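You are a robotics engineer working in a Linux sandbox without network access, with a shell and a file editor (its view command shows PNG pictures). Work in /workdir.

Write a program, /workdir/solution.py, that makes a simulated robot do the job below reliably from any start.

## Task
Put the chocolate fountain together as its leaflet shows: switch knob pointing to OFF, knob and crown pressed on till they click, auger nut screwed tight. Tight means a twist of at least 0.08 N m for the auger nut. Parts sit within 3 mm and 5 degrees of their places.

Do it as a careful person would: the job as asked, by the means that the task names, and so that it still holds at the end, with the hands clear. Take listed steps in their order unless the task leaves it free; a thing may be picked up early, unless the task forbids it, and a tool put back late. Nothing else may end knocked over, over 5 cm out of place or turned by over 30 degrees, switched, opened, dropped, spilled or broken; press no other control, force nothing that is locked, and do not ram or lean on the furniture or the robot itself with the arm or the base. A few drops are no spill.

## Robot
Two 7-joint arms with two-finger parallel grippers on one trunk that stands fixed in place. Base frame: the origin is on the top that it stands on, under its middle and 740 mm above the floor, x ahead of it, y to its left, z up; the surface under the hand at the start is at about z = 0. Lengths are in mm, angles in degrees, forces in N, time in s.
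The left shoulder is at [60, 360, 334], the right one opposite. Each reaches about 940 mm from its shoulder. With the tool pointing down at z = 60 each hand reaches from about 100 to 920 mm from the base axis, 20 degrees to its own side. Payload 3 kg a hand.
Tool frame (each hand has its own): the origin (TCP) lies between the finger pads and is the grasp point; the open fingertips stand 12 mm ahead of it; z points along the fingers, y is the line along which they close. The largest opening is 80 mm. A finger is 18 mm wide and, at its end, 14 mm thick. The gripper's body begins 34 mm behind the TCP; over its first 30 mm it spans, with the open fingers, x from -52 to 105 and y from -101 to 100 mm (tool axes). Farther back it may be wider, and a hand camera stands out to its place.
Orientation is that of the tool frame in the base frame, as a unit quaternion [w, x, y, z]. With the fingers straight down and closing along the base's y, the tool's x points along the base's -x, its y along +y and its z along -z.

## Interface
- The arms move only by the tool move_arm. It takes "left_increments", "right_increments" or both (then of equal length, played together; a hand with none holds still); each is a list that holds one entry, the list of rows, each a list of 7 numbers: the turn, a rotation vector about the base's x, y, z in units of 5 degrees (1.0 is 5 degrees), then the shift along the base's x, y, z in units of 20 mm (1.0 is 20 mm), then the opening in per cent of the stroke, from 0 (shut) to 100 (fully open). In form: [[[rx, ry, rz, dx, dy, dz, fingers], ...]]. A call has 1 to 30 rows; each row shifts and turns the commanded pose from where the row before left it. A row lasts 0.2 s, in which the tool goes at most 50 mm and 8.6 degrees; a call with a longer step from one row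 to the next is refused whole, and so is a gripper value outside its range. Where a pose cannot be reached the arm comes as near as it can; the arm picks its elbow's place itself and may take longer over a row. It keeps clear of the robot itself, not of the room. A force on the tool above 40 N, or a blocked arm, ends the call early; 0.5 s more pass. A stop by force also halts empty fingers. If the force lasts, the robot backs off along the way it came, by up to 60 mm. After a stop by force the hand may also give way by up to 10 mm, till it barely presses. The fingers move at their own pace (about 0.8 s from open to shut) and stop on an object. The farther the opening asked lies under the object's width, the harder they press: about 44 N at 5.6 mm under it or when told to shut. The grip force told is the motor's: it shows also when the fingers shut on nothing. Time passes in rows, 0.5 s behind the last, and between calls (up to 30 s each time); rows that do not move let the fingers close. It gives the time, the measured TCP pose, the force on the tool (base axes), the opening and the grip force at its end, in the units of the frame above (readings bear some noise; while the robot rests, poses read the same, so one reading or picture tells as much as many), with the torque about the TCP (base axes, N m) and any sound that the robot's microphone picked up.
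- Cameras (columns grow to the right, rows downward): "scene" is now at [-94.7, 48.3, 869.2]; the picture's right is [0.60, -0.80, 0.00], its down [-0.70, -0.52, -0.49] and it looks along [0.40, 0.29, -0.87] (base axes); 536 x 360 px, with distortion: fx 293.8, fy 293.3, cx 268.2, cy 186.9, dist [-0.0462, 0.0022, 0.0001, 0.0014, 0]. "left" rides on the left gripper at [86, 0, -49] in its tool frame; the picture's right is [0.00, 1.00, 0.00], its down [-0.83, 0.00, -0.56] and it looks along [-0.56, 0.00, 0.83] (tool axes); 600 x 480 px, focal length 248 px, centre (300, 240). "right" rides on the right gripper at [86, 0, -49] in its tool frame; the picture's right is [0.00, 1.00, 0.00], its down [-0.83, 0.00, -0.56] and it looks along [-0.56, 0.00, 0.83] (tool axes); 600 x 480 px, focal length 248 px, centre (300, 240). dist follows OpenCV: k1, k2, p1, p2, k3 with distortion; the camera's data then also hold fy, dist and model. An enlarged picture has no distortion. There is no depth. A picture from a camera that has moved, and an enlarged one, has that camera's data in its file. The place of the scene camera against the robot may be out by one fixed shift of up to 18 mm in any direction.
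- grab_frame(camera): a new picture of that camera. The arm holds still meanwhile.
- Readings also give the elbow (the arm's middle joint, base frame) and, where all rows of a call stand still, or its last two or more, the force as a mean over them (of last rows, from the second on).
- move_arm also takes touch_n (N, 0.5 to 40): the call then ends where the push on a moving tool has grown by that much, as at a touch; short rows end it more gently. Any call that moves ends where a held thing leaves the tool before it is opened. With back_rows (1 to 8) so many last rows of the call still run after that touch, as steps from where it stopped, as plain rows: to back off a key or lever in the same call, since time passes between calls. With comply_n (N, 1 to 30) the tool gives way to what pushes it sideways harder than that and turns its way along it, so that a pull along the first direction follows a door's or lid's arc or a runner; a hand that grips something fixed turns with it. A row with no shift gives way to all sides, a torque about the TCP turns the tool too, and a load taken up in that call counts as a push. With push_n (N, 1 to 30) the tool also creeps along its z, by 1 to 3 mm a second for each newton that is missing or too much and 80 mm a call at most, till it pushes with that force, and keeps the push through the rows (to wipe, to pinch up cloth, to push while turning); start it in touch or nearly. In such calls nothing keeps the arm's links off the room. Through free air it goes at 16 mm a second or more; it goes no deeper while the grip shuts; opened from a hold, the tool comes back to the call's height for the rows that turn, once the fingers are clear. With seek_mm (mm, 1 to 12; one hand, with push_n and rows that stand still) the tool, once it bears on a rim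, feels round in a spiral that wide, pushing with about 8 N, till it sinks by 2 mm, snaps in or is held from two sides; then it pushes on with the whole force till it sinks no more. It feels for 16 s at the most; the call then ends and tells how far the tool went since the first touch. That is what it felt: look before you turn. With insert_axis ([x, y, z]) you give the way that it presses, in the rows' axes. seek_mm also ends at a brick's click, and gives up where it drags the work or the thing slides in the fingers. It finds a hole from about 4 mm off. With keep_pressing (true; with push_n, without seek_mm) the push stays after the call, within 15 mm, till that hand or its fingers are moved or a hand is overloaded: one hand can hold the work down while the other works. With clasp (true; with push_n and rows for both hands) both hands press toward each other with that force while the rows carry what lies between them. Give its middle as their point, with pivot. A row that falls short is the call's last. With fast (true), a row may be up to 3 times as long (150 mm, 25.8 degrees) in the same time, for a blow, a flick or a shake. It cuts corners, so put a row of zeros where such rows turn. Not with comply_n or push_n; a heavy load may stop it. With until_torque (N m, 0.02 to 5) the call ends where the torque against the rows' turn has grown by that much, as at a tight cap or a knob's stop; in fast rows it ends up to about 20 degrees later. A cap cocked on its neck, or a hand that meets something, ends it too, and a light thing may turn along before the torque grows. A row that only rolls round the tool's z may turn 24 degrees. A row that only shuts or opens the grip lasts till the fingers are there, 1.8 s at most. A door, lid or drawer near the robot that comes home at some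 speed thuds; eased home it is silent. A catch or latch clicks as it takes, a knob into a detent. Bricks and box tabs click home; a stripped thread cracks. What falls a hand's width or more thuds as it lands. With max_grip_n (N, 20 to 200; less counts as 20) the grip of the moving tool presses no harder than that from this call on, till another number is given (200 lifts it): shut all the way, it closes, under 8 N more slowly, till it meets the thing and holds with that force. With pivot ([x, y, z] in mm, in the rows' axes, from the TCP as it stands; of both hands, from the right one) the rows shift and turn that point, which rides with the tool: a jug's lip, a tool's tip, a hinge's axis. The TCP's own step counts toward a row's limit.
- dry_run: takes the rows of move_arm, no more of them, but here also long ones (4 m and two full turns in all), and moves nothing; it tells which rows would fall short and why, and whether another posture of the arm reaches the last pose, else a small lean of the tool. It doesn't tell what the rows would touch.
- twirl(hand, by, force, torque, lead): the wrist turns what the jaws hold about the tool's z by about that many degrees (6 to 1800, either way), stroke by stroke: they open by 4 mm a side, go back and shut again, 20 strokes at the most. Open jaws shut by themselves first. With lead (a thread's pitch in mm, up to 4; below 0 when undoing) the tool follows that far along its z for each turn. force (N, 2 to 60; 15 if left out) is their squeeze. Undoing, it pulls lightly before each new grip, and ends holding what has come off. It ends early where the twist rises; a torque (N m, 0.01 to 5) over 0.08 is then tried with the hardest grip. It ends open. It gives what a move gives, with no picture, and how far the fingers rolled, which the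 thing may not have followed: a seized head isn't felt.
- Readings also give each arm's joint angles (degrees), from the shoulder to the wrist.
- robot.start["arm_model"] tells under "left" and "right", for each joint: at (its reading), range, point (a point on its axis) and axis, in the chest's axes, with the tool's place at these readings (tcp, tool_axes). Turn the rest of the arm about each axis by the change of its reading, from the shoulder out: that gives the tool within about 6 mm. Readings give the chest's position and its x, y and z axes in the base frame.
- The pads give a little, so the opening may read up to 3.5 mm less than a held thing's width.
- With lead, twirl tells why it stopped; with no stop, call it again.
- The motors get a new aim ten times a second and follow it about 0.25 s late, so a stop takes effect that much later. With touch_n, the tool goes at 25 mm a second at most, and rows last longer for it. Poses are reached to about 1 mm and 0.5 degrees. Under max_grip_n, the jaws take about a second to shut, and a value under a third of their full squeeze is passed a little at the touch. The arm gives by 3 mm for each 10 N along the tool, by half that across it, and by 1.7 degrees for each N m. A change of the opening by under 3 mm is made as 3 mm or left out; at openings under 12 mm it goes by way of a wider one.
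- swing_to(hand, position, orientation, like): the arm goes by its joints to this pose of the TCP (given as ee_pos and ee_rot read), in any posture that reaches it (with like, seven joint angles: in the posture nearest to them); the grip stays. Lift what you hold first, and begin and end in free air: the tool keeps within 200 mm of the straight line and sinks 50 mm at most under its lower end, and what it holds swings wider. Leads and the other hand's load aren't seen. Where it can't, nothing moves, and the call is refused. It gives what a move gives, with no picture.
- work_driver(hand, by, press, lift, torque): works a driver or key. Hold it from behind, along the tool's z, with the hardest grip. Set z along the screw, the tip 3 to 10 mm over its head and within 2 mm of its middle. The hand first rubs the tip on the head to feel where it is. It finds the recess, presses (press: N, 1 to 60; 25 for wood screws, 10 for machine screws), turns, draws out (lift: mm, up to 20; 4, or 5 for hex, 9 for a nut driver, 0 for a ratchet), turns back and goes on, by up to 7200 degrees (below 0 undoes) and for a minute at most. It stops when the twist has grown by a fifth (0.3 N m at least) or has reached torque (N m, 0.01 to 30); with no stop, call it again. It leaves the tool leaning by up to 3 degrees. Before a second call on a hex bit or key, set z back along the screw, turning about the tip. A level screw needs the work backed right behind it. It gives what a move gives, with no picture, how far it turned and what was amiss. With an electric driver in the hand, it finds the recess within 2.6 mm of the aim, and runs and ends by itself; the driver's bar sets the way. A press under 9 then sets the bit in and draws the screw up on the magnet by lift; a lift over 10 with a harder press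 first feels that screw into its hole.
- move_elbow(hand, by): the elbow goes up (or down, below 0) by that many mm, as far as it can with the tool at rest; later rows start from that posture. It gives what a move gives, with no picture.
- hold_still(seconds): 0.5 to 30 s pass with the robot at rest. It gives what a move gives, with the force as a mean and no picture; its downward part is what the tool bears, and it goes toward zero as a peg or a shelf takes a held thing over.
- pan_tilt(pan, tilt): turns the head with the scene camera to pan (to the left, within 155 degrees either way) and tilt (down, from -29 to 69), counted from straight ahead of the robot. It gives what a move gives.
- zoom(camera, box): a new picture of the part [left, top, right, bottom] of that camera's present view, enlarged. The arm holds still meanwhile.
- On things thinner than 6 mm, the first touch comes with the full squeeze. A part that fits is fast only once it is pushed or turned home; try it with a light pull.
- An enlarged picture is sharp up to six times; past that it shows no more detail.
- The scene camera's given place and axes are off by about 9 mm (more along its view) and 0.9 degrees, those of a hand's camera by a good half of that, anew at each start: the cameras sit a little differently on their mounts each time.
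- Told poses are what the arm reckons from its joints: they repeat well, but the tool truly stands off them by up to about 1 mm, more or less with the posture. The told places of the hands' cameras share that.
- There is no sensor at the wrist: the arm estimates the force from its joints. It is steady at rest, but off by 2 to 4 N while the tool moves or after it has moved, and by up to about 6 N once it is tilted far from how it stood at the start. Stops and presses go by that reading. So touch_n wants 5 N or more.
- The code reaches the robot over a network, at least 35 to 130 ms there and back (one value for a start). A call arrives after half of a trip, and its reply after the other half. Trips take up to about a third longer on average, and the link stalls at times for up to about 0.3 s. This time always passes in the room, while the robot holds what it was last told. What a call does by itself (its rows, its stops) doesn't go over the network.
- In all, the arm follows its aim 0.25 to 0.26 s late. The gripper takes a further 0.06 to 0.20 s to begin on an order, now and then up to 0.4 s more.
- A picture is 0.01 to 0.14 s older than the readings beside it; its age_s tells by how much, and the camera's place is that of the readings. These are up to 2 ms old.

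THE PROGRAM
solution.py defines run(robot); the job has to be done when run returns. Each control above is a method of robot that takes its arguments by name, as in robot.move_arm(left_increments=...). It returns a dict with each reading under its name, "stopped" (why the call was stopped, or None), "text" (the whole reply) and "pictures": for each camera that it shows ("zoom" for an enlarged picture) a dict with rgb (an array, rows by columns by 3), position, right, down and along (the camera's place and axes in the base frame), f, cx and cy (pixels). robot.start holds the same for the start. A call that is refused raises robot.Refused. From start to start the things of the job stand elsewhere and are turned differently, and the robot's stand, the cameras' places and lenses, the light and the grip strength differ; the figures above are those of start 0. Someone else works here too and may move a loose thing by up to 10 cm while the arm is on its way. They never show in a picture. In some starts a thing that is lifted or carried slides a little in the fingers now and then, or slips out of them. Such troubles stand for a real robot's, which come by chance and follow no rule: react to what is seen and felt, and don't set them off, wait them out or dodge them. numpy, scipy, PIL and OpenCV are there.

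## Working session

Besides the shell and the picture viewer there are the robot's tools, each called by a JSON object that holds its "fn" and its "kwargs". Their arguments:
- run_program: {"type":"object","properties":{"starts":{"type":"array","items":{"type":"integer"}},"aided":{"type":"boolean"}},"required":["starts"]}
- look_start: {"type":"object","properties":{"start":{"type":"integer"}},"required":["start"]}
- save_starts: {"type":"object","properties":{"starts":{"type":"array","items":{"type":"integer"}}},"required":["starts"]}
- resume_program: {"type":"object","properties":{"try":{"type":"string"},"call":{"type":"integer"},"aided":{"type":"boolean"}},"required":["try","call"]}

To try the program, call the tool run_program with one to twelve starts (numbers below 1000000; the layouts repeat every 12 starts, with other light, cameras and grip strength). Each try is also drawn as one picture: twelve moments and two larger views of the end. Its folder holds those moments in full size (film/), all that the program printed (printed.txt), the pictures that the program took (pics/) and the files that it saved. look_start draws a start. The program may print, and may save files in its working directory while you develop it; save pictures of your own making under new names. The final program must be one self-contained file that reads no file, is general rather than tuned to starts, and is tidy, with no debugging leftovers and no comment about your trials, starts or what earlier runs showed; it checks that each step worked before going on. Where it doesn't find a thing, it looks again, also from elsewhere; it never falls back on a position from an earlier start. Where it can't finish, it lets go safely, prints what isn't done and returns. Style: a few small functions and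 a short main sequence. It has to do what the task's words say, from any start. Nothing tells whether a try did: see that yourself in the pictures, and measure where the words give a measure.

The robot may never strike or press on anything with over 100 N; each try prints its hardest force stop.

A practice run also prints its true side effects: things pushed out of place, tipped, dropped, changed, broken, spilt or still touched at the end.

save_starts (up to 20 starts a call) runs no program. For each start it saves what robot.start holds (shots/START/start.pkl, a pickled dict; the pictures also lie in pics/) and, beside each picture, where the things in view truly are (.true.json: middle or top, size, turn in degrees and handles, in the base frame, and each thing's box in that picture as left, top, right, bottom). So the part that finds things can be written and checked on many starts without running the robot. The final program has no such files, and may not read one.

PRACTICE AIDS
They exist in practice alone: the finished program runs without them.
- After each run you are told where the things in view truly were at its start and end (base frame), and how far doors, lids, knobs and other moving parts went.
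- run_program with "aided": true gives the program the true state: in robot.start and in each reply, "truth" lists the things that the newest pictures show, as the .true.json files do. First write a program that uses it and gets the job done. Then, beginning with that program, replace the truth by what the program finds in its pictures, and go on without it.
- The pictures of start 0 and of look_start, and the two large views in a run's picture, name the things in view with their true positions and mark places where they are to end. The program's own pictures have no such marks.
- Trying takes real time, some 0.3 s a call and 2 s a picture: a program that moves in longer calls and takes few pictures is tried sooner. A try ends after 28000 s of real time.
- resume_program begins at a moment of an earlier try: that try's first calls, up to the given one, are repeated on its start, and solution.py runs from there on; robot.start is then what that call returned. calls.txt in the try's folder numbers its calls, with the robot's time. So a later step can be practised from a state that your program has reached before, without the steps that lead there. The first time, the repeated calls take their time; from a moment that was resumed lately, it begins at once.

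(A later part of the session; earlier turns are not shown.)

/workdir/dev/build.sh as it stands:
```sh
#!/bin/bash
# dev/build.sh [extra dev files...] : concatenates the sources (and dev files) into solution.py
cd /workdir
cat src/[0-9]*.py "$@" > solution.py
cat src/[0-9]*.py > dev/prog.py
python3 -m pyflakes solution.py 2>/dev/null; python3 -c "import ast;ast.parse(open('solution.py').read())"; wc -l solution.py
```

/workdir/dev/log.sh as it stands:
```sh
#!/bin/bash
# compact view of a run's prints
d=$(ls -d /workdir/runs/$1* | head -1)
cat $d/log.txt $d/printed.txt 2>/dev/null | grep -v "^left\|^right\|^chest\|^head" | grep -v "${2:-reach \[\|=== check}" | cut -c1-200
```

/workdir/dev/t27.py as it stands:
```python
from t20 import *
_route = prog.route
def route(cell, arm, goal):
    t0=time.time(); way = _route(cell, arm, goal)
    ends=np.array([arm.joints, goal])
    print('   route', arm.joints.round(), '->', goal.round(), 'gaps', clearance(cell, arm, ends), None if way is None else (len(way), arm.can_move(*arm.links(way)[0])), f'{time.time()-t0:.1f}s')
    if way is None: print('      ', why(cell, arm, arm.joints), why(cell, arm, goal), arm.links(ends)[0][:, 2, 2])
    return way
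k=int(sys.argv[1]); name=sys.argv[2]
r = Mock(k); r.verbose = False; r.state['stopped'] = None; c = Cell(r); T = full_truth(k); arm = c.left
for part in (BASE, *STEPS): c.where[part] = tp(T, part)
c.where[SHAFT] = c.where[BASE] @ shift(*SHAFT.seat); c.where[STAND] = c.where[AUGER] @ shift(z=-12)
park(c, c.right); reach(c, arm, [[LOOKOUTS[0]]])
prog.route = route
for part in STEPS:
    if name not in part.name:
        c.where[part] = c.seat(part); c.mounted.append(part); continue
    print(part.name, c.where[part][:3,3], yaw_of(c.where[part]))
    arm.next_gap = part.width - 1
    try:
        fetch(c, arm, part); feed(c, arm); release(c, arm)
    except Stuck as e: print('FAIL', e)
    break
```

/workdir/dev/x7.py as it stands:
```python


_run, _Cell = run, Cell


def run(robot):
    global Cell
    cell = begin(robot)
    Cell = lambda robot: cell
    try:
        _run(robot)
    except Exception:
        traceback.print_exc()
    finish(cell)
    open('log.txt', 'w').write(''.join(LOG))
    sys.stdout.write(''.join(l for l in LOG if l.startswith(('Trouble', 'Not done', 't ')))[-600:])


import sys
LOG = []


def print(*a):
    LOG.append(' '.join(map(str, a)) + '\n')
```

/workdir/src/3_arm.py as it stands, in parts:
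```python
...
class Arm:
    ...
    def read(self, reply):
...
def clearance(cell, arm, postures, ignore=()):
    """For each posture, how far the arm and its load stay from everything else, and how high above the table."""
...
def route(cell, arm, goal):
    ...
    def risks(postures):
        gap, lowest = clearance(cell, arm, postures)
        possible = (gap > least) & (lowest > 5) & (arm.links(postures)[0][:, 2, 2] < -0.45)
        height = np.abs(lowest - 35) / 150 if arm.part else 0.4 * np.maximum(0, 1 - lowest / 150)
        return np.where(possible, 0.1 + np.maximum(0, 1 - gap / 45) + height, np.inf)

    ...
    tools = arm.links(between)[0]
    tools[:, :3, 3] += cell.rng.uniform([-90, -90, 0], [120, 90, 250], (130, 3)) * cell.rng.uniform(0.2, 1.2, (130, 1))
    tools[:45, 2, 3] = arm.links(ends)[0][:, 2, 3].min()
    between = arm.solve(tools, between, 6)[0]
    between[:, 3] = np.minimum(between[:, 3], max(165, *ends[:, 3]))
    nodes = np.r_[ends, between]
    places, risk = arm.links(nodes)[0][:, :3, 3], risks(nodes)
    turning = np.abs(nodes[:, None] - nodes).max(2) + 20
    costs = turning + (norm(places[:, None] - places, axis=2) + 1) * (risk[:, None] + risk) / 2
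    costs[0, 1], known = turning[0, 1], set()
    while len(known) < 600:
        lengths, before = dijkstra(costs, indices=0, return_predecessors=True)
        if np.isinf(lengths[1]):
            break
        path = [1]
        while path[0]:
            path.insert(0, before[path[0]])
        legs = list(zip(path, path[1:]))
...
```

```bash
cd /workdir; python3 - <<'E'
p='src/3_arm.py'; s=open(p).read()
s=s.replace("""    costs = turning + (norm(places[:, None] - places, axis=2) + 1) * (risk[:, None] + risk) / 2
""","""    spans = norm(places[:, None] - places, axis=2) + 1
    costs = turning + spans * ((risk[:, None] + risk) / 2 + spans / 250)       # guesses, till a leg has been checked
""")
open(p,'w').write(s)
s=open('dev/t27.py').read()
s=s.replace("    if way is None: print","    if way is not None: print('      ', [a.round().astype(int).tolist() for a in clearance(cell, arm, way)])\n    if way is None: print")
open('dev/t27.py','w').write(s)
E
dev/build.sh dev/dbg.py dev/x7.py; cd dev; export OMP_NUM_THREADS=1 OPENBLAS_NUM_THREADS=1; (python3 t27.py 0 knob > /tmp/a.txt 2>&1 & python3 t27.py 4 medium > /tmp/b.txt 2>&1; wait); cut -c1-220 /tmp/a.txt /tmp/b.txt
```

```text
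1186 solution.py
switch knob [110. 253.   0.] -109.99999999999999
   route [ -2. -37.  15. 151.  12.  86.   6.] -> [ 64.  11.  -1. 166.   2.  57.  -0.] gaps (array([131.3,  10.5]), array([313.1,  44.9])) (11, True) 0.1s
       [[131, 130, 127, 97, 78, 58, 56, 51, 48, 30, 10], [285, 256, 228, 200, 173, 147, 122, 99, 79, 61, 45]]
   route [ 55.  11.   7. 166.  -1.  57.   2.] -> [ 64.  11.  -1. 166.   2.  57.  -0.] gaps (array([10.5, 10.5]), array([44.9, 44.9])) (2, True) 0.1s
       [[10, 10], [45, 45]]
   route [ 63.  11.   0. 166.   1.  57.   0.] -> [-88.  32.   5. 121. -31.  78. -13.] gaps (array([ 1.9, 43.9]), array([36.5, 39.5])) (16, True) 0.3s
       [[26, 49, 48, 50, 64, 60, 64, 40, 48, 59, 57, 12, 17, 13, 15, 44], [50, 67, 71, 75, 88, 102, 117, 110, 102, 98, 94, 100, 106, 100, 71, 40]]
   route [-83.  33.  -0. 121. -29.  77. -15.] -> [-106.   17.    3.  145.   52.   38.   29.] gaps (array([30.7, 31.8]), array([42.9, 44.6])) (14, True) 0.5s
       [[25, 23, 22, 22, 23, 25, 27, 30, 28, 28, 28, 29, 30, 32], [40, 37, 36, 36, 36, 38, 40, 43, 42, 42, 43, 43, 44, 45]]
   route [-103.   17.    0.  145.   53.   39.   29.] -> [-106.   17.    3.  145.   52.   38.   29.] gaps (array([31.8, 31.8]), array([44.6, 44.6])) (1, True) 0.1s
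       [[32], [45]]
   route [-102.   17.   -1.  145.   53.   39.   29.] -> [-26.  -2.   6. 164. -15.  49. -10.] gaps (array([69.5, 22.5]), array([36.5, 74.5])) (13, True) 0.5s
       [[70, 47, 40, 35, 41, 23, 10, 31, 12, 20, 48, 34, 23], [36, 36, 50, 63, 76, 73, 70, 68, 78, 85, 89, 82, 75]]
medium tier [263. 315.   0.] -170.0
   route [ -2. -37.  15. 151.  12.  85.   6.] -> [ 16.   6.   6. 163. -19.  52.  -5.] gaps (array([131.4,  31.5]), array([313.1,  53.1])) (7, True) 0.1s
       [[134, 132, 106, 88, 67, 45, 32], [273, 232, 192, 154, 117, 83, 53]]
   route [ 22.   6.   0. 163. -18.  51.  -5.] -> [-87.  29.  -2. 121.   6.  71.   3.] gaps (array([32.7, 69.3]), array([33., 36.])) (13, True) 0.7s
       [[36, 28, 38, 59, 31, 34, 46, 40, 47, 21, 14, 45, 69], [85, 136, 165, 197, 195, 190, 183, 152, 119, 42, 38, 33, 36]]
   route [-89.  30.  -0. 120.   5.  71.   3.] -> [-87.  15.   0. 146.   1.  27.   2.] gaps (array([29.7, 29.3]), array([51.1, 50.7])) (7, True) 0.1s
       [[25, 22, 21, 21, 22, 25, 29], [47, 44, 42, 42, 44, 46, 51]]
   route [-87.  15.  -0. 146.   1.  27.   2.] -> [-20. -16.  -0. 145.   0.  59.   3.] gaps (array([91.2, 42.8]), array([ 33. , 237.5])) (11, True) 0.1s
       [[110, 97, 93, 102, 118, 108, 92, 83, 55, 40, 43], [52, 70, 89, 108, 127, 146, 164, 183, 201, 220, 237]]
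```

```bash
cd /workdir; sed -i 's|0.1 + np.maximum(0, 1 - gap / 45) + height|0.1 + 3 * np.maximum(0, 1 - gap / 45) ** 2 + height|' src/3_arm.py; dev/build.sh dev/dbg.py dev/x7.py; cd dev; export OMP_NUM_THREADS=1 OPENBLAS_NUM_THREADS=1; (timeout 550 python3 t20.py 8 1 0 2 4 5 > /tmp/a.txt 2>&1 &  timeout 550 python3 t20.py 6 3 7 9 10 11 > /tmp/b.txt 2>&1; wait); cat /tmp/a.txt /tmp/b.txt | grep  "FAIL\|knob\|medium\|Err"; grep -c FAIL /tmp/a.txt /tmp/b.txt
```

```text
1186 solution.py
   switch knob ['48/167', '48/167', '48/114', '31/156', '31/154', '31/159'] 6s
   medium tier ['41/166', '41/121', '8/146', '8/146'] 4s
   switch knob ['48/165', '48/165', '48/124', '31/144', '31/144', '31/161'] 3s
   medium tier ['41/164', '41/121', '8/146', '8/146'] 2s
   switch knob ['55/166', '55/166', '55/122', '31/145', '31/145', '31/164'] 4s
   medium tier ['48/165', '48/114', '8/146', '8/149'] 3s
   switch knob ['31/168', '31/168', '31/131', '31/137', '31/137', '31/160'] 2s
   medium tier ['48/166', '48/115', '0/151', '0/151'] 2s
   switch knob ['55/164', '55/164', '55/107', '31/144', '31/144', '31/160'] 3s
   medium tier ['41/163', '41/120', '8/146', '8/145'] 3s
   switch knob ['55/165', '55/165', '55/108', '31/156', '31/154', '31/159'] 5s
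   medium tier ['41/162', '41/121', '8/146', '8/145'] 2s
   switch knob ['55/164', '55/164', '55/112', '19/150', '19/150', '19/169'] 4s
   medium tier ['31/168', '31/129', '0/151', '0/150'] 2s
   switch knob ['48/170', '48/170', '48/108', '19/138', '19/138', '19/165'] 4s
   medium tier ['48/164', '48/114', '0/152', '0/150'] 2s
   switch knob ['41/168', '41/168', '41/137', '31/131', '31/131', '31/161'] 3s
   medium tier ['55/164', '55/108', '8/146', '8/146'] 2s
   switch knob ['31/168', '31/168', '31/138', '31/139', '31/139', '31/160'] 3s
   medium tier ['41/167', '41/121', '8/146', '8/145'] 3s
   switch knob ['31/170', '31/170', '31/137', '31/137', '31/137', '31/159'] 4s
   medium tier ['41/166', '41/121', '0/151', '0/150'] 2s
   switch knob ['31/163', '31/163', '31/129', '31/156', '31/154', '31/161'] 3s
   medium tier ['48/165', '48/114', '0/151', '0/150'] 3s
/tmp/a.txt:0
/tmp/b.txt:0
```

{"fn": "run_program", "kwargs": {"starts": [36,37,38,39,40,41,42,43,44,45,46,47], "aided": true}}

```text
start 36: the program ran to its end; ended at 91 s after 52 calls; force stops 0; side effects: cf knob is still touched; picture: runs/039_start36/film.png
truly, at the start (base frame, mm): fountain base middle [335.0, 466.0, 40.0], turned -92.0 degrees; steel basin middle [385.0, 690.0, 22.0], turned -65.0 degrees; auger middle [199.0, 650.0, 79.0], turned -86.0 degrees; tower middle [236.0, 808.0, 65.0], turned -31.0 degrees; large tier middle [400.0, 310.0, 13.0], turned -90.0 degrees; medium tier middle [217.0, 311.0, 13.0], turned -100.0 degrees; small tier middle [310.0, 195.0, 12.0], turned -90.0 degrees; switch knob middle [110.0, 253.0, 9.0], turned -20.0 degrees; crown middle [402.0, 175.0, 9.0], turned -70.0 degrees; auger nut middle [176.0, 554.0, 12.0], turned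 -99.0 degrees; pump leaflet middle [589.0, 140.0, 133.0], turned -90.0 degrees; thumb nut middle [309.0, -76.0, 123.0], turned -90.0 degrees; thumb nut middle [265.0, 1.0, 123.0], turned -90.0 degrees; clamp ring middle [265.0, -39.0, 116.0], turned -90.0 degrees; prize wheel leaflet middle [675.0, -187.0, 133.0], turned 0.0 degrees; pump housing middle [265.0, -67.0, 97.0], turned -90.0 degrees
truly, at the end (base frame, mm): fountain base middle [335.0, 466.0, 40.0], turned -92.0 degrees; steel basin middle [385.0, 690.0, 22.0], turned -65.0 degrees; auger middle [199.0, 650.0, 79.0], turned -86.0 degrees; tower middle [236.0, 808.0, 65.0], turned -31.0 degrees; large tier middle [400.0, 310.0, 13.0], turned -90.0 degrees; medium tier middle [217.0, 311.0, 13.0], turned -100.0 degrees; small tier middle [310.0, 195.0, 12.0], turned -90.0 degrees; switch knob middle [204.0, 786.0, 339.0], turned 118.0 degrees; crown middle [402.0, 175.0, 9.0], turned -70.0 degrees; auger nut middle [176.0, 554.0, 12.0], turned -99.0 degrees; thumb nut middle [309.0, -76.0, 123.0], turned -90.0 degrees; drying stand middle [199.0, 650.0, 12.0], turned -106.0 degrees; thumb nut middle [221.0, -76.0, 123.0], turned -90.0 degrees; clamp ring middle [265.0, -39.0, 116.0], turned -90.0 degrees; pump housing middle [265.0, -67.0, 97.0], turned -90.0 degrees; lock cap middle [265.0, -50.0, 94.0], turned -90.0 degrees
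Trouble: the left arm cannot reach the place.
Trouble: the left arm cannot reach the place.
Trouble: the left arm cannot reach the place.
Trouble: the left arm cannot reach the place.
Not done: switch knob, basin, auger, tower, large tier, medium tier, small tier, crown, auger nut
t 91.0 calls 52

start 37: the program ran to its end; ended at 647 s after 425 calls; force stops 0; side effects: none; picture: runs/039_start37/film.png
truly, at the start (base frame, mm): fountain base middle [345.0, 480.0, 40.0], turned -94.0 degrees; steel basin middle [385.0, 690.0, 22.0], turned -65.0 degrees; auger middle [223.0, 688.0, 79.0], turned -52.0 degrees; tower middle [121.0, 655.0, 65.0], turned -57.0 degrees; large tier middle [400.0, 310.0, 13.0], turned -90.0 degrees; medium tier middle [269.0, 330.0, 13.0], turned -95.0 degrees; small tier middle [310.0, 195.0, 12.0], turned -90.0 degrees; switch knob middle [170.0, 248.0, 9.0], turned 8.0 degrees; crown middle [416.0, 200.0, 9.0], turned -81.0 degrees; auger nut middle [185.0, 471.0, 12.0], turned -77.0 degrees; pump leaflet middle [589.0, 140.0, 133.0], turned -90.0 degrees; drying stand middle [223.0, 688.0, 12.0], turned -72.0 degrees; thumb nut middle [309.0, -76.0, 123.0], turned -90.0 degrees; thumb nut middle [265.0, 1.0, 123.0], turned -90.0 degrees; clamp ring middle [265.0, -39.0, 116.0], turned -90.0 degrees; coin trap middle [265.0, -50.0, 86.0], turned -90.0 degrees
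truly, at the end (base frame, mm): fountain base middle [344.0, 480.0, 40.0], turned -94.0 degrees; steel basin middle [372.0, 479.0, 74.0], turned -94.0 degrees; tower middle [380.0, 479.0, 120.0], turned -94.0 degrees; large tier middle [373.0, 480.0, 108.0], turned -32.0 degrees; medium tier middle [373.0, 479.0, 135.0], turned -4.0 degrees; small tier middle [372.0, 480.0, 159.0], turned -32.0 degrees; switch knob middle [270.0, 485.0, 35.0], turned -94.0 degrees; crown middle [372.0, 479.0, 185.0], turned -25.0 degrees; auger nut middle [367.0, 472.0, 203.0], turned -75.0 degrees; thumb nut middle [309.0, -76.0, 123.0], turned -90.0 degrees; drying stand middle [223.0, 688.0, 12.0], turned -72.0 degrees; thumb nut middle [221.0, -76.0, 123.0], turned -90.0 degrees; clamp ring middle [265.0, -39.0, 116.0], turned -90.0 degrees; pump housing middle [265.0, -67.0, 97.0], turned -90.0 degrees; coin trap middle [265.0, -50.0, 86.0], turned -90.0 degrees; thumb nut middle [265.0, 1.0, 123.0], turned -90.0 degrees
Trouble: the switch knob slipped out of the fingers.
Trouble: the auger nut is not where it was expected.
Trouble: the auger nut is not where it was expected.
Trouble: the auger nut is not where it was expected.
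Trouble: the auger nut is not where it was expected.
Not done: auger nut
t 646.9 calls 425

start 38: the program ran to its end; ended at 711 s after 371 calls; force stops 0; side effects: none; picture: runs/039_start38/film.png
truly, at the start (base frame, mm): fountain base middle [357.0, 466.0, 40.0], turned -89.0 degrees; steel basin middle [385.0, 690.0, 22.0], turned -65.0 degrees; auger middle [219.0, 636.0, 79.0], turned -93.0 degrees; tower middle [367.0, 831.0, 65.0], turned -39.0 degrees; large tier middle [400.0, 310.0, 13.0], turned -90.0 degrees; medium tier middle [208.0, 315.0, 13.0], turned -103.0 degrees; small tier middle [310.0, 195.0, 12.0], turned -90.0 degrees; switch knob middle [208.0, 216.0, 9.0], turned -46.0 degrees; crown middle [449.0, 160.0, 9.0], turned -75.0 degrees; pump leaflet middle [589.0, 140.0, 133.0], turned -90.0 degrees; prize wheel leaflet middle [675.0, -187.0, 133.0], turned 0.0 degrees; thumb nut middle [309.0, -76.0, 123.0], turned -90.0 degrees; fountain leaflet middle [589.0, 570.0, 133.0], turned -90.0 degrees; thumb nut middle [265.0, 1.0, 123.0], turned -90.0 degrees; clamp ring middle [265.0, -39.0, 116.0], turned -90.0 degrees; pump housing middle [265.0, -67.0, 97.0], turned -90.0 degrees
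truly, at the end (base frame, mm): fountain base middle [357.0, 466.0, 40.0], turned -89.0 degrees; steel basin middle [384.0, 466.0, 74.0], turned -89.0 degrees; auger middle [384.0, 466.0, 133.0], turned -94.0 degrees; tower middle [392.0, 466.0, 120.0], turned -89.0 degrees; large tier middle [384.0, 465.0, 108.0], turned -116.0 degrees; medium tier middle [383.0, 465.0, 135.0], turned -71.0 degrees; small tier middle [383.0, 465.0, 159.0], turned -59.0 degrees; switch knob middle [282.0, 465.0, 35.0], turned -89.0 degrees; crown middle [383.0, 466.0, 185.0], turned -74.0 degrees; auger nut middle [384.0, 466.0, 203.0], turned -165.0 degrees; thumb nut middle [309.0, -76.0, 123.0], turned -90.0 degrees; drying stand middle [219.0, 636.0, 12.0], turned -113.0 degrees; thumb nut middle [221.0, -76.0, 123.0], turned -90.0 degrees; clamp ring middle [265.0, -39.0, 116.0], turned -90.0 degrees; pump housing middle [265.0, -67.0, 97.0], turned -90.0 degrees; lock cap middle [265.0, -50.0, 94.0], turned -90.0 degrees
t 711.1 calls 371

start 39: the program ran to its end; ended at 395 s after 264 calls; force stops 0; side effects: cf large is still touched; picture: runs/039_start39/film.png
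truly, at the start (base frame, mm): fountain base middle [357.0, 477.0, 40.0], turned -96.0 degrees; steel basin middle [385.0, 690.0, 22.0], turned -65.0 degrees; auger middle [174.0, 642.0, 79.0], turned -59.0 degrees; tower middle [133.0, 739.0, 65.0], turned -3.0 degrees; large tier middle [400.0, 310.0, 13.0], turned -90.0 degrees; medium tier middle [215.0, 317.0, 13.0], turned -82.0 degrees; small tier middle [310.0, 195.0, 12.0], turned -90.0 degrees; switch knob middle [100.0, 240.0, 9.0], turned 0.0 degrees; crown middle [439.0, 185.0, 9.0], turned -76.0 degrees; auger nut middle [189.0, 508.0, 12.0], turned -119.0 degrees; pump leaflet middle [589.0, 140.0, 133.0], turned -90.0 degrees; drying stand middle [174.0, 642.0, 12.0], turned -79.0 degrees; thumb nut middle [309.0, -76.0, 123.0], turned -90.0 degrees; thumb nut middle [265.0, 1.0, 123.0], turned -90.0 degrees; clamp ring middle [265.0, -39.0, 116.0], turned -90.0 degrees; prize wheel leaflet middle [675.0, -187.0, 133.0], turned 0.0 degrees
truly, at the end (base frame, mm): fountain base middle [357.0, 477.0, 40.0], turned -96.0 degrees; steel basin middle [385.0, 473.0, 74.0], turned -96.0 degrees; auger middle [385.0, 474.0, 133.0], turned -96.0 degrees; tower middle [393.0, 472.0, 120.0], turned -96.0 degrees; large tier middle [201.0, 781.0, 334.0], turned -90.0 degrees; medium tier middle [215.0, 317.0, 13.0], turned -82.0 degrees; small tier middle [310.0, 195.0, 12.0], turned -90.0 degrees; switch knob middle [283.0, 485.0, 35.0], turned -96.0 degrees; crown middle [439.0, 185.0, 9.0], turned -76.0 degrees; auger nut middle [189.0, 508.0, 12.0], turned -119.0 degrees; thumb nut middle [309.0, -76.0, 123.0], turned -90.0 degrees; drying stand middle [174.0, 642.0, 12.0], turned -79.0 degrees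; thumb nut middle [221.0, -76.0, 123.0], turned -90.0 degrees; clamp ring middle [265.0, -39.0, 116.0], turned -90.0 degrees; pump housing middle [265.0, -67.0, 97.0], turned -90.0 degrees; lock cap middle [265.0, -50.0, 94.0], turned -90.0 degrees
Trouble: the left arm cannot reach the place.
Trouble: the auger does not go on.
Trouble: the large tier is not in the fingers as it was gripped.
Trouble: the large tier is not in the fingers as it was gripped.
Trouble: the large tier is not in the fingers as it was gripped.
Trouble: the large tier is not in the fingers as it was gripped.
Not done: large tier, medium tier, small tier, crown, auger nut
t 395.2 calls 264

start 40: the program ran to its end; ended at 678 s after 370 calls; force stops 0; side effects: none; picture: runs/039_start40/film.png
truly, at the start (base frame, mm): fountain base middle [351.0, 479.0, 40.0], turned -96.0 degrees; steel basin middle [385.0, 690.0, 22.0], turned -65.0 degrees; auger middle [233.0, 641.0, 79.0], turned -64.0 degrees; large tier middle [400.0, 310.0, 13.0], turned -90.0 degrees; medium tier middle [263.0, 315.0, 13.0], turned -80.0 degrees; small tier middle [310.0, 195.0, 12.0], turned -90.0 degrees; switch knob middle [168.0, 284.0, 9.0], turned -39.0 degrees; crown middle [446.0, 157.0, 9.0], turned -67.0 degrees; pump leaflet middle [589.0, 140.0, 133.0], turned -90.0 degrees; thumb nut middle [309.0, -76.0, 123.0], turned -90.0 degrees; prize wheel leaflet middle [675.0, -187.0, 133.0], turned 0.0 degrees; thumb nut middle [265.0, 1.0, 123.0], turned -90.0 degrees; fountain leaflet middle [589.0, 570.0, 133.0], turned -90.0 degrees; clamp ring middle [265.0, -39.0, 116.0], turned -90.0 degrees; pump housing middle [265.0, -67.0, 97.0], turned -90.0 degrees; thumb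 nut middle [221.0, -76.0, 123.0], turned -90.0 degrees
truly, at the end (base frame, mm): fountain base middle [351.0, 479.0, 40.0], turned -96.0 degrees; steel basin middle [378.0, 476.0, 74.0], turned -95.0 degrees; auger middle [378.0, 476.0, 133.0], turned -97.0 degrees; tower middle [387.0, 475.0, 120.0], turned -95.0 degrees; large tier middle [379.0, 476.0, 108.0], turned -95.0 degrees; medium tier middle [379.0, 476.0, 135.0], turned -55.0 degrees; small tier middle [379.0, 476.0, 159.0], turned -35.0 degrees; switch knob middle [277.0, 486.0, 35.0], turned -96.0 degrees; crown middle [379.0, 476.0, 185.0], turned -43.0 degrees; auger nut middle [378.0, 476.0, 203.0], turned -144.0 degrees; thumb nut middle [309.0, -76.0, 123.0], turned -90.0 degrees; drying stand middle [233.0, 641.0, 12.0], turned -84.0 degrees; thumb nut middle [221.0, -76.0, 123.0], turned -90.0 degrees; clamp ring middle [265.0, -39.0, 116.0], turned -90.0 degrees; pump housing middle [265.0, -67.0, 97.0], turned -90.0 degrees; lock cap middle [265.0, -50.0, 94.0], turned -90.0 degrees
t 677.9 calls 370

start 41: the program ran to its end; ended at 668 s after 370 calls; force stops 0; side effects: none; picture: runs/039_start41/film.png
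truly, at the start (base frame, mm): fountain base middle [355.0, 470.0, 40.0], turned -87.0 degrees; steel basin middle [385.0, 690.0, 22.0], turned -65.0 degrees; auger middle [192.0, 628.0, 79.0], turned -78.0 degrees; tower middle [314.0, 837.0, 65.0], turned -58.0 degrees; large tier middle [400.0, 310.0, 13.0], turned -90.0 degrees; medium tier middle [258.0, 304.0, 13.0], turned -85.0 degrees; small tier middle [310.0, 195.0, 12.0], turned -90.0 degrees; switch knob middle [133.0, 256.0, 9.0], turned -13.0 degrees; crown middle [391.0, 209.0, 9.0], turned -82.0 degrees; auger nut middle [190.0, 501.0, 12.0], turned -107.0 degrees; pump leaflet middle [589.0, 140.0, 133.0], turned -90.0 degrees; drying stand middle [192.0, 628.0, 12.0], turned -98.0 degrees; thumb nut middle [309.0, -76.0, 123.0], turned -90.0 degrees; thumb nut middle [265.0, 1.0, 123.0], turned -90.0 degrees; clamp ring middle [265.0, -39.0, 116.0], turned -90.0 degrees; pump housing middle [265.0, -67.0, 97.0], turned -90.0 degrees
truly, at the end (base frame, mm): fountain base middle [355.0, 470.0, 40.0], turned -87.0 degrees; steel basin middle [382.0, 471.0, 74.0], turned -87.0 degrees; auger middle [382.0, 471.0, 133.0], turned -178.0 degrees; tower middle [390.0, 472.0, 120.0], turned -87.0 degrees; large tier middle [382.0, 471.0, 108.0], turned -87.0 degrees; medium tier middle [382.0, 471.0, 135.0], turned -112.0 degrees; small tier middle [381.0, 471.0, 159.0], turned -56.0 degrees; switch knob middle [281.0, 466.0, 35.0], turned -86.0 degrees; crown middle [382.0, 471.0, 185.0], turned -78.0 degrees; auger nut middle [382.0, 471.0, 203.0], turned -164.0 degrees; thumb nut middle [309.0, -76.0, 123.0], turned -90.0 degrees; thumb nut middle [221.0, -76.0, 123.0], turned -90.0 degrees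; drying stand middle [192.0, 628.0, 12.0], turned -98.0 degrees; clamp ring middle [265.0, -39.0, 116.0], turned -90.0 degrees; pump housing middle [265.0, -67.0, 97.0], turned -90.0 degrees; lock cap middle [265.0, -50.0, 94.0], turned -90.0 degrees
t 667.9 calls 370

start 42: the program ran to its end; ended at 367 s after 245 calls; force stops 0; side effects: cf medium is still touched; picture: runs/039_start42/film.png
truly, at the start (base frame, mm): fountain base middle [354.0, 481.0, 40.0], turned -94.0 degrees; steel basin middle [385.0, 690.0, 22.0], turned -65.0 degrees; auger middle [217.0, 645.0, 79.0], turned -66.0 degrees; tower middle [156.0, 745.0, 65.0], turned -5.0 degrees; large tier middle [400.0, 310.0, 13.0], turned -90.0 degrees; medium tier middle [261.0, 298.0, 13.0], turned -89.0 degrees; small tier middle [310.0, 195.0, 12.0], turned -90.0 degrees; switch knob middle [140.0, 257.0, 9.0], turned -24.0 degrees; crown middle [408.0, 202.0, 9.0], turned -92.0 degrees; auger nut middle [171.0, 430.0, 12.0], turned -95.0 degrees; pump leaflet middle [589.0, 140.0, 133.0], turned -90.0 degrees; drying stand middle [217.0, 645.0, 12.0], turned -86.0 degrees; thumb nut middle [309.0, -76.0, 123.0], turned -90.0 degrees; thumb nut middle [265.0, 1.0, 123.0], turned -90.0 degrees; clamp ring middle [265.0, -39.0, 116.0], turned -90.0 degrees; prize wheel leaflet middle [675.0, -187.0, 133.0], turned 0.0 degrees
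truly, at the end (base frame, mm): fountain base middle [354.0, 481.0, 40.0], turned -94.0 degrees; steel basin middle [381.0, 480.0, 74.0], turned -93.0 degrees; auger middle [381.0, 479.0, 133.0], turned -93.0 degrees; tower middle [389.0, 479.0, 120.0], turned -94.0 degrees; large tier middle [381.0, 480.0, 108.0], turned -94.0 degrees; medium tier middle [205.0, 788.0, 334.0], turned -10.0 degrees; small tier middle [310.0, 195.0, 12.0], turned -90.0 degrees; switch knob middle [279.0, 486.0, 35.0], turned -94.0 degrees; crown middle [408.0, 202.0, 9.0], turned -92.0 degrees; auger nut middle [171.0, 430.0, 12.0], turned -95.0 degrees; thumb nut middle [309.0, -76.0, 123.0], turned -90.0 degrees; drying stand middle [217.0, 645.0, 12.0], turned -86.0 degrees; thumb nut middle [221.0, -76.0, 123.0], turned -90.0 degrees; clamp ring middle [265.0, -39.0, 116.0], turned -90.0 degrees; pump housing middle [265.0, -67.0, 97.0], turned -90.0 degrees; lock cap middle [265.0, -50.0, 94.0], turned -90.0 degrees
Trouble: the medium tier is not in the fingers as it was gripped.
Trouble: the tower is not where it was expected.
Trouble: the tower is not where it was expected.
Trouble: the tower is not where it was expected.
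Not done: medium tier, small tier, crown, auger nut
t 367.1 calls 245

start 43: the program ran to its end; ended at 368 s after 243 calls; force stops 0; side effects: none; picture: runs/039_start43/film.png
truly, at the start (base frame, mm): fountain base middle [338.0, 490.0, 40.0], turned -90.0 degrees; steel basin middle [385.0, 690.0, 22.0], turned -65.0 degrees; auger middle [220.0, 659.0, 79.0], turned -71.0 degrees; tower middle [116.0, 635.0, 65.0], turned -36.0 degrees; large tier middle [386.0, 336.0, 13.0], turned -92.0 degrees; medium tier middle [195.0, 337.0, 13.0], turned -87.0 degrees; small tier middle [301.0, 213.0, 12.0], turned -96.0 degrees; switch knob middle [135.0, 210.0, 9.0], turned -33.0 degrees; crown middle [418.0, 232.0, 9.0], turned -108.0 degrees; auger nut middle [198.0, 523.0, 12.0], turned -85.0 degrees; pump leaflet middle [589.0, 140.0, 133.0], turned -90.0 degrees; prize wheel leaflet middle [675.0, -187.0, 133.0], turned 0.0 degrees; drying stand middle [220.0, 659.0, 12.0], turned -91.0 degrees; thumb nut middle [309.0, -76.0, 123.0], turned -90.0 degrees; thumb nut middle [265.0, 1.0, 123.0], turned -90.0 degrees; clamp ring middle [265.0, -39.0, 116.0], turned -90.0 degrees
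truly, at the end (base frame, mm): fountain base middle [338.0, 490.0, 40.0], turned -90.0 degrees; steel basin middle [364.0, 490.0, 74.0], turned -90.0 degrees; auger middle [365.0, 489.0, 133.0], turned -90.0 degrees; tower middle [372.0, 489.0, 120.0], turned -90.0 degrees; large tier middle [364.0, 489.0, 108.0], turned -32.0 degrees; medium tier middle [101.0, 778.0, 13.0], turned 3.0 degrees; small tier middle [301.0, 213.0, 12.0], turned -96.0 degrees; switch knob middle [263.0, 490.0, 35.0], turned -90.0 degrees; crown middle [418.0, 232.0, 9.0], turned -108.0 degrees; auger nut middle [198.0, 523.0, 12.0], turned -85.0 degrees; drying stand middle [220.0, 659.0, 12.0], turned -91.0 degrees; thumb nut middle [309.0, -76.0, 123.0], turned -90.0 degrees; thumb nut middle [221.0, -76.0, 123.0], turned -90.0 degrees; clamp ring middle [265.0, -39.0, 116.0], turned -90.0 degrees; pump housing middle [265.0, -67.0, 97.0], turned -90.0 degrees; folded yellow t-shirt middle [141.0, 1153.0, 30.0], turned -179.0 degrees
Traceback (most recent call last):
  File "solution.py", line 1173, in run
    _run(robot)
    ~~~~^^^^^^^
  File "solution.py", line 989, in run
    park(cell, cell.left)
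    ~~~~^^^^^^^^^^^^^^^^^
  File "solution.py", line 663, in park
    reach(cell, arm, [[PARKING[arm.side]]])
    ~~~~~^^^^^^^^^^^^^^^^^^^^^^^^^^^^^^^^^^
  File "solution.py", line 1082, in reach
    i = _reach(cell, arm, options, ignore, bias)
  File "solution.py", line 442, in reach
    raise OutOfReach(f'the {arm.side} arm cannot reach the place')
<run_path>.OutOfReach: the left arm cannot reach the place
Trouble: the left arm cannot reach the place.
Trouble: the left arm cannot reach the place.
Trouble: the left arm cannot reach the place.
Trouble: the left arm cannot reach the place.
Not done: medium tier, small tier, crown, auger nut
t 368.1 calls 243

start 44: the program ran to its end; ended at 470 s after 328 calls; force stops 1, the hardest at 40 N; side effects: none; picture: runs/039_start44/film.png
truly, at the start (base frame, mm): fountain base middle [316.0, 471.0, 40.0], turned -91.0 degrees; steel basin middle [385.0, 690.0, 22.0], turned -65.0 degrees; auger middle [181.0, 654.0, 79.0], turned -81.0 degrees; tower middle [202.0, 754.0, 65.0], turned -71.0 degrees; large tier middle [404.0, 312.0, 13.0], turned -94.0 degrees; medium tier middle [250.0, 327.0, 13.0], turned -90.0 degrees; small tier middle [310.0, 195.0, 12.0], turned -90.0 degrees; switch knob middle [126.0, 226.0, 9.0], turned -22.0 degrees; crown middle [392.0, 152.0, 9.0], turned -55.0 degrees; auger nut middle [205.0, 581.0, 12.0], turned -103.0 degrees; pump leaflet middle [589.0, 140.0, 133.0], turned -90.0 degrees; drying stand middle [181.0, 654.0, 12.0], turned -101.0 degrees; thumb nut middle [309.0, -76.0, 123.0], turned -90.0 degrees; thumb nut middle [265.0, 1.0, 123.0], turned -90.0 degrees; clamp ring middle [265.0, -39.0, 116.0], turned -90.0 degrees; pump housing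 middle [265.0, -67.0, 97.0], turned -90.0 degrees
truly, at the end (base frame, mm): fountain base middle [330.0, 476.0, 40.0], turned -90.0 degrees; steel basin middle [358.0, 477.0, 74.0], turned -89.0 degrees; auger middle [357.0, 477.0, 133.0], turned -179.0 degrees; tower middle [366.0, 478.0, 120.0], turned -89.0 degrees; large tier middle [358.0, 477.0, 123.0], turned -34.0 degrees; medium tier middle [250.0, 327.0, 13.0], turned -90.0 degrees; small tier middle [310.0, 195.0, 12.0], turned -90.0 degrees; switch knob middle [256.0, 476.0, 35.0], turned -89.0 degrees; crown middle [392.0, 152.0, 9.0], turned -55.0 degrees; auger nut middle [205.0, 581.0, 12.0], turned -103.0 degrees; thumb nut middle [309.0, -76.0, 123.0], turned -90.0 degrees; drying stand middle [181.0, 654.0, 12.0], turned -101.0 degrees; thumb nut middle [221.0, -76.0, 123.0], turned -90.0 degrees; clamp ring middle [265.0, -39.0, 116.0], turned -90.0 degrees; pump housing middle [265.0, -67.0, 97.0], turned -90.0 degrees; coin trap middle [265.0, -50.0, 86.0], turned -90.0 degrees
Trouble: the tower is not where it was expected.
Trouble: the large tier is not where it was expected.
Trouble: the large tier is not to be seen.
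Trouble: the large tier is not to be seen.
Trouble: the large tier is not to be seen.
Not done: large tier, medium tier, small tier, crown, auger nut
t 469.6 calls 328

start 45: the program ran to its end; ended at 724 s after 371 calls; force stops 0; side effects: none; picture: runs/039_start45/film.png
truly, at the start (base frame, mm): fountain base middle [351.0, 480.0, 40.0], turned -91.0 degrees; steel basin middle [385.0, 692.0, 22.0], turned -68.0 degrees; auger middle [215.0, 649.0, 79.0], turned -76.0 degrees; tower middle [201.0, 794.0, 65.0], turned -52.0 degrees; large tier middle [400.0, 313.0, 13.0], turned -94.0 degrees; medium tier middle [232.0, 315.0, 13.0], turned -77.0 degrees; small tier middle [310.0, 195.0, 12.0], turned -90.0 degrees; switch knob middle [215.0, 218.0, 9.0], turned -48.0 degrees; crown middle [439.0, 192.0, 9.0], turned -95.0 degrees; pump leaflet middle [589.0, 140.0, 133.0], turned -90.0 degrees; fountain leaflet middle [589.0, 570.0, 133.0], turned -90.0 degrees; thumb nut middle [309.0, -76.0, 123.0], turned -90.0 degrees; thumb nut middle [265.0, 1.0, 123.0], turned -90.0 degrees; clamp ring middle [265.0, -39.0, 116.0], turned -90.0 degrees; drying stand middle [215.0, 649.0, 12.0], turned -96.0 degrees; prize wheel leaflet middle [675.0, -186.0, 133.0], turned 0.0 degrees
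truly, at the end (base frame, mm): fountain base middle [351.0, 480.0, 40.0], turned -91.0 degrees; steel basin middle [379.0, 480.0, 74.0], turned -91.0 degrees; auger middle [379.0, 480.0, 133.0], turned -93.0 degrees; tower middle [387.0, 480.0, 120.0], turned -90.0 degrees; large tier middle [378.0, 480.0, 108.0], turned -72.0 degrees; medium tier middle [379.0, 480.0, 135.0], turned -17.0 degrees; small tier middle [379.0, 480.0, 159.0], turned -30.0 degrees; switch knob middle [277.0, 482.0, 35.0], turned -91.0 degrees; crown middle [379.0, 480.0, 185.0], turned -66.0 degrees; auger nut middle [379.0, 480.0, 203.0], turned 169.0 degrees; thumb nut middle [309.0, -76.0, 123.0], turned -90.0 degrees; drying stand middle [215.0, 649.0, 12.0], turned -96.0 degrees; thumb nut middle [221.0, -76.0, 123.0], turned -90.0 degrees; clamp ring middle [265.0, -39.0, 116.0], turned -90.0 degrees; pump housing middle [265.0, -67.0, 97.0], turned -90.0 degrees; lock cap middle [265.0, -50.0, 94.0], turned -90.0 degrees
t 723.7 calls 371

start 46: the program ran to its end; ended at 666 s after 354 calls; force stops 0; side effects: none; picture: runs/039_start46/film.png
truly, at the start (base frame, mm): fountain base middle [355.0, 476.0, 40.0], turned -85.0 degrees; steel basin middle [382.0, 703.0, 22.0], turned -72.0 degrees; tower middle [234.0, 812.0, 65.0], turned -17.0 degrees; large tier middle [400.0, 310.0, 13.0], turned -90.0 degrees; medium tier middle [234.0, 307.0, 13.0], turned -102.0 degrees; small tier middle [310.0, 195.0, 12.0], turned -90.0 degrees; switch knob middle [163.0, 190.0, 9.0], turned -35.0 degrees; crown middle [440.0, 188.0, 9.0], turned -73.0 degrees; auger nut middle [221.0, 619.0, 12.0], turned -89.0 degrees; pump leaflet middle [589.0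, 140.0, 133.0], turned -90.0 degrees; fountain leaflet middle [589.0, 570.0, 133.0], turned -90.0 degrees; thumb nut middle [309.0, -76.0, 123.0], turned -90.0 degrees; thumb nut middle [265.0, 1.0, 123.0], turned -90.0 degrees; clamp ring middle [265.0, -39.0, 116.0], turned -90.0 degrees; prize wheel leaflet middle [675.0, -187.0, 133.0], turned 0.0 degrees; pump housing middle [265.0, -67.0, 97.0], turned -90.0 degrees
truly, at the end (base frame, mm): fountain base middle [355.0, 476.0, 40.0], turned -85.0 degrees; steel basin middle [383.0, 479.0, 74.0], turned -85.0 degrees; auger middle [383.0, 479.0, 133.0], turned -84.0 degrees; tower middle [391.0, 480.0, 120.0], turned -86.0 degrees; large tier middle [383.0, 479.0, 108.0], turned -86.0 degrees; medium tier middle [383.0, 480.0, 135.0], turned -37.0 degrees; small tier middle [383.0, 479.0, 159.0], turned -23.0 degrees; switch knob middle [281.0, 470.0, 35.0], turned -85.0 degrees; crown middle [383.0, 479.0, 185.0], turned -39.0 degrees; auger nut middle [383.0, 479.0, 203.0], turned -112.0 degrees; thumb nut middle [309.0, -76.0, 123.0], turned -90.0 degrees; thumb nut middle [221.0, -76.0, 123.0], turned -90.0 degrees; clamp ring middle [265.0, -39.0, 116.0], turned -90.0 degrees; pump housing middle [265.0, -67.0, 97.0], turned -90.0 degrees; drying stand middle [146.0, 596.0, 12.0], turned -66.0 degrees; lock cap middle [265.0, -50.0, 94.0], turned -90.0 degrees
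t 665.7 calls 354

start 47: the program ran to its end; ended at 245 s after 171 calls; force stops 0; side effects: cf auger is still touched; picture: runs/039_start47/film.png
truly, at the start (base frame, mm): fountain base middle [355.0, 481.0, 40.0], turned -89.0 degrees; steel basin middle [385.0, 690.0, 22.0], turned -65.0 degrees; tower middle [222.0, 766.0, 65.0], turned -42.0 degrees; large tier middle [390.0, 316.0, 13.0], turned -85.0 degrees; medium tier middle [221.0, 333.0, 13.0], turned -98.0 degrees; small tier middle [310.0, 195.0, 12.0], turned -90.0 degrees; switch knob middle [231.0, 196.0, 9.0], turned 4.0 degrees; crown middle [403.0, 138.0, 9.0], turned -91.0 degrees; pump leaflet middle [589.0, 140.0, 133.0], turned -90.0 degrees; prize wheel leaflet middle [675.0, -187.0, 133.0], turned 0.0 degrees; fountain leaflet middle [589.0, 570.0, 133.0], turned -90.0 degrees; gable middle [953.0, 90.0, 66.0], turned 180.0 degrees; feeder leaflet middle [791.0, 320.0, 133.0], turned 90.0 degrees; thumb nut middle [309.0, -76.0, 123.0], turned -90.0 degrees; gable middle [1013.0, 90.0, 66.0], turned 180.0 degrees; thumb nut middle [265.0, 1.0, 123.0], turned -90.0 degrees
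truly, at the end (base frame, mm): fountain base middle [355.0, 481.0, 40.0], turned -89.0 degrees; steel basin middle [383.0, 481.0, 74.0], turned -88.0 degrees; auger middle [208.0, 794.0, 297.0], turned -44.0 degrees; tower middle [222.0, 766.0, 65.0], turned -42.0 degrees; large tier middle [390.0, 316.0, 13.0], turned -85.0 degrees; medium tier middle [221.0, 333.0, 13.0], turned -98.0 degrees; small tier middle [310.0, 195.0, 12.0], turned -90.0 degrees; switch knob middle [281.0, 479.0, 35.0], turned -88.0 degrees; crown middle [403.0, 138.0, 9.0], turned -91.0 degrees; auger nut middle [174.0, 524.0, 12.0], turned -102.0 degrees; thumb nut middle [309.0, -76.0, 123.0], turned -90.0 degrees; thumb nut middle [221.0, -76.0, 123.0], turned -90.0 degrees; clamp ring middle [265.0, -39.0, 116.0], turned -90.0 degrees; drying stand middle [147.0, 621.0, 12.0], turned -62.0 degrees; pump housing middle [265.0, -67.0, 97.0], turned -90.0 degrees; lock cap middle [265.0, -50.0, 94.0], turned -90.0 degrees
Trouble: the auger is not in the fingers as it was gripped.
Trouble: the auger does not go on.
Trouble: the auger does not go on.
Trouble: the auger does not go on.
Not done: auger, tower, large tier, medium tier, small tier, crown, auger nut
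t 245.0 calls 171
```

```bash
cd /workdir; dev/log.sh 039_start36 "=== check" | tail -32; echo; dev/log.sh 039_start43 "=== check" | tail -22
```

```text
TRUE base [335.0, 466.0, 40.0] [0.0, 80.0] yaw -92.0 tilt 0
   survey: {'base': [362, 464]} missing []
[14] t=23.2 fit#10 base at [359.33 462.65  -7.83] yaw 178.3 tilt 0.0 moved [-2.23 -0.97 -7.83] [0. 0. 0.] share 0.99 (0.2s)
[18] t=32.9 fit#11 base at [363.19 468.08  -8.3 ] yaw 178.3 tilt 0.0 moved [ 3.86  5.43 -0.47] [0. 0. 0.] share 0.97 (0.3s)
[21] t=35.7 fit#12 base at [365.59 468.71  -7.75] yaw 178.3 tilt 0.0 moved [2.4  0.63 0.55] [0. 0. 0.] share 0.97 (0.3s)
[25] t=45.5 fit#13 base at [360.47 462.57  -7.98] yaw 178.3 tilt 0.0 moved [-5.12 -6.14 -0.23] [0. 0. 0.] share 0.98 (0.3s)
TRUE switch knob [110.0, 253.0, 9.0] [0.0, 17.0] yaw -20.0 tilt 0
   survey: {'base': [363, 467], 'switch knob': [113, 253]} missing []
[38] t=71.2 reach [116. 250.  58.] lean 55 q [ 12.  16.  43. 166. -14.  59.  12.] plan-q [ 51.  -5. -44.   0.  16.  -1. -13.] err 0.4/0.1 (4.8s)
[39] t=71.2 fit#24 switch knob at [110.63 253.16   1.21] yaw -109.6 tilt 0.0 moved [-2.82  0.03  1.21] [0.  0.  4.7] share 0.96 (0.5s)
[41] t=74.3 reach [113. 250.  58.] lean 55 q [ 12.  16.  44. 166. -14.  59.  12.] plan-q [ 52.  -5. -44.   0.  16.  -1. -12.] err 0.4/0.1 (2.4s)
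[42] t=74.3 fit#25 switch knob at [110.84 253.06   1.62] yaw -109.6 tilt 0.0 moved [ 0.21 -0.1   0.41] [0.   0.   0.03] share 0.98 (0.4s)
[47] t=80.3 fit#26 switch knob HELD at [112.79 252.13  38.83] yaw -108.8 tilt 4.2 moved [ 0.44 -1.29 -0.6 ] [-3.64 -2.27  0.95] share 0.96 (0.2s)
Trouble: the left arm cannot reach the place.
Trouble: the left arm cannot reach the place.
Trouble: the left arm cannot reach the place.
Trouble: the left arm cannot reach the place.
Not done: switch knob, basin, auger, tower, large tier, medium tier, small tier, crown, auger nut
t 91.0 calls 52
Trouble: the left arm cannot reach the place.
Trouble: the left arm cannot reach the place.
Trouble: the left arm cannot reach the place.
Trouble: the left arm cannot reach the place.
Not done: switch knob, basin, auger, tower, large tier, medium tier, small tier, crown, auger nut
t 91.0 calls 52

t 368.1 calls 243
Traceback (most recent call last):
  File "solution.py", line 1173, in run
    _run(robot)
    ~~~~^^^^^^^
  File "solution.py", line 989, in run
    park(cell, cell.left)
    ~~~~^^^^^^^^^^^^^^^^^
  File "solution.py", line 663, in park
    reach(cell, arm, [[PARKING[arm.side]]])
    ~~~~~^^^^^^^^^^^^^^^^^^^^^^^^^^^^^^^^^^
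  File "solution.py", line 1082, in reach
    i = _reach(cell, arm, options, ignore, bias)
  File "solution.py", line 442, in reach
    raise OutOfReach(f'the {arm.side} arm cannot reach the place')
<run_path>.OutOfReach: the left arm cannot reach the place
Trouble: the left arm cannot reach the place.
Trouble: the left arm cannot reach the place.
Trouble: the left arm cannot reach the place.
Trouble: the left arm cannot reach the place.
Not done: medium tier, small tier, crown, auger nut
t 368.1 calls 243
```

```bash
cd /workdir; grep -v "=== check" runs/039_start43/log.txt | cut -c1-210 | tail -32; ls runs/039_start36 runs/039_start36/pics
```

```text
   no route to [-85.  15.   0. 146.   2.  26.   4.]
   no route to [-84.  15.  -0. 147.  -3.  26.  -7.]
   no route to [-86.  15.   1. 147.   6.  26.  15.]
   no route to [-83.  15.  -1. 147.  -7.  26. -18.]
   no route to [-86.  15.   1. 147.  10.  25.  26.]
   no route to [-83.  15.  -2. 147. -11.  24. -29.]
   no route to [-87.  15.   2. 148.  14.  23.  37.]
   no route to [-82.  15.  -3. 148. -15.  23. -40.]
Trouble: the left arm cannot reach the place.
   no route to [-50.  -9.   3. 128. -15.  75. -42.]
   no route to [-50.  -9.   3. 128. -15.  75. -42.]
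   no route to [-50.  -9.   3. 128. -15.  75. -42.]
TRUE medium tier [101.0, 778.0, 13.0] [0.0, 25.0] yaw 3.0 tilt 0
   survey: {'base': [364, 490], 'medium tier': [100, 778]} missing []
Trouble: the left arm cannot reach the place.
   no route to [-50.  -9.   3. 128. -15.  75. -42.]
   no route to [-50.  -9.   3. 128. -15.  75. -42.]
   no route to [-50.  -9.   3. 128. -15.  75. -42.]
TRUE medium tier [101.0, 778.0, 13.0] [0.0, 25.0] yaw 3.0 tilt 0
   survey: {'base': [364, 490], 'medium tier': [100, 778]} missing []
Trouble: the left arm cannot reach the place.
   no route to [-50.  -9.   3. 128. -15.  75. -42.]
   no route to [-50.  -9.   3. 128. -15.  75. -42.]
   no route to [-50.  -9.   3. 128. -15.  75. -42.]
TRUE medium tier [101.0, 778.0, 13.0] [0.0, 25.0] yaw 3.0 tilt 0
   survey: {'base': [364, 490], 'medium tier': [100, 778]} missing []
Trouble: the left arm cannot reach the place.
Not done: medium tier, small tier, crown, auger nut
   no route to [-72. -19.   0. 136.  -0.  63. -12.]
   no route to [-72. -19.   0. 136.  -0.  63. -12.]
   no route to [-72. -19.   0. 136.  -0.  63. -12.]
t 368.1 calls 243
runs/039_start36:
calls.txt
ck_switch_knob_held.pkl
film
film.png
log.txt
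meta.pkl
pics
printed.txt
solution.py

runs/039_start36/pics:
000_left.json
000_left.png
000_right.json
000_right.png
000_scene.json
000_scene.png
006_left.json
006_left.png
009_left.json
009_left.png
013_left.json
013_left.png
017_zoom.json
017_zoom.png
022_zoom.json
022_zoom.png
026_zoom.json
026_zoom.png
031_zoom.json
031_zoom.png
035_left.json
035_left.png
038_left.json
038_left.png
041_left.json
041_left.png
048_zoom.json
048_zoom.png
051_zoom.json
051_zoom.png
057_zoom.json
057_zoom.png
```

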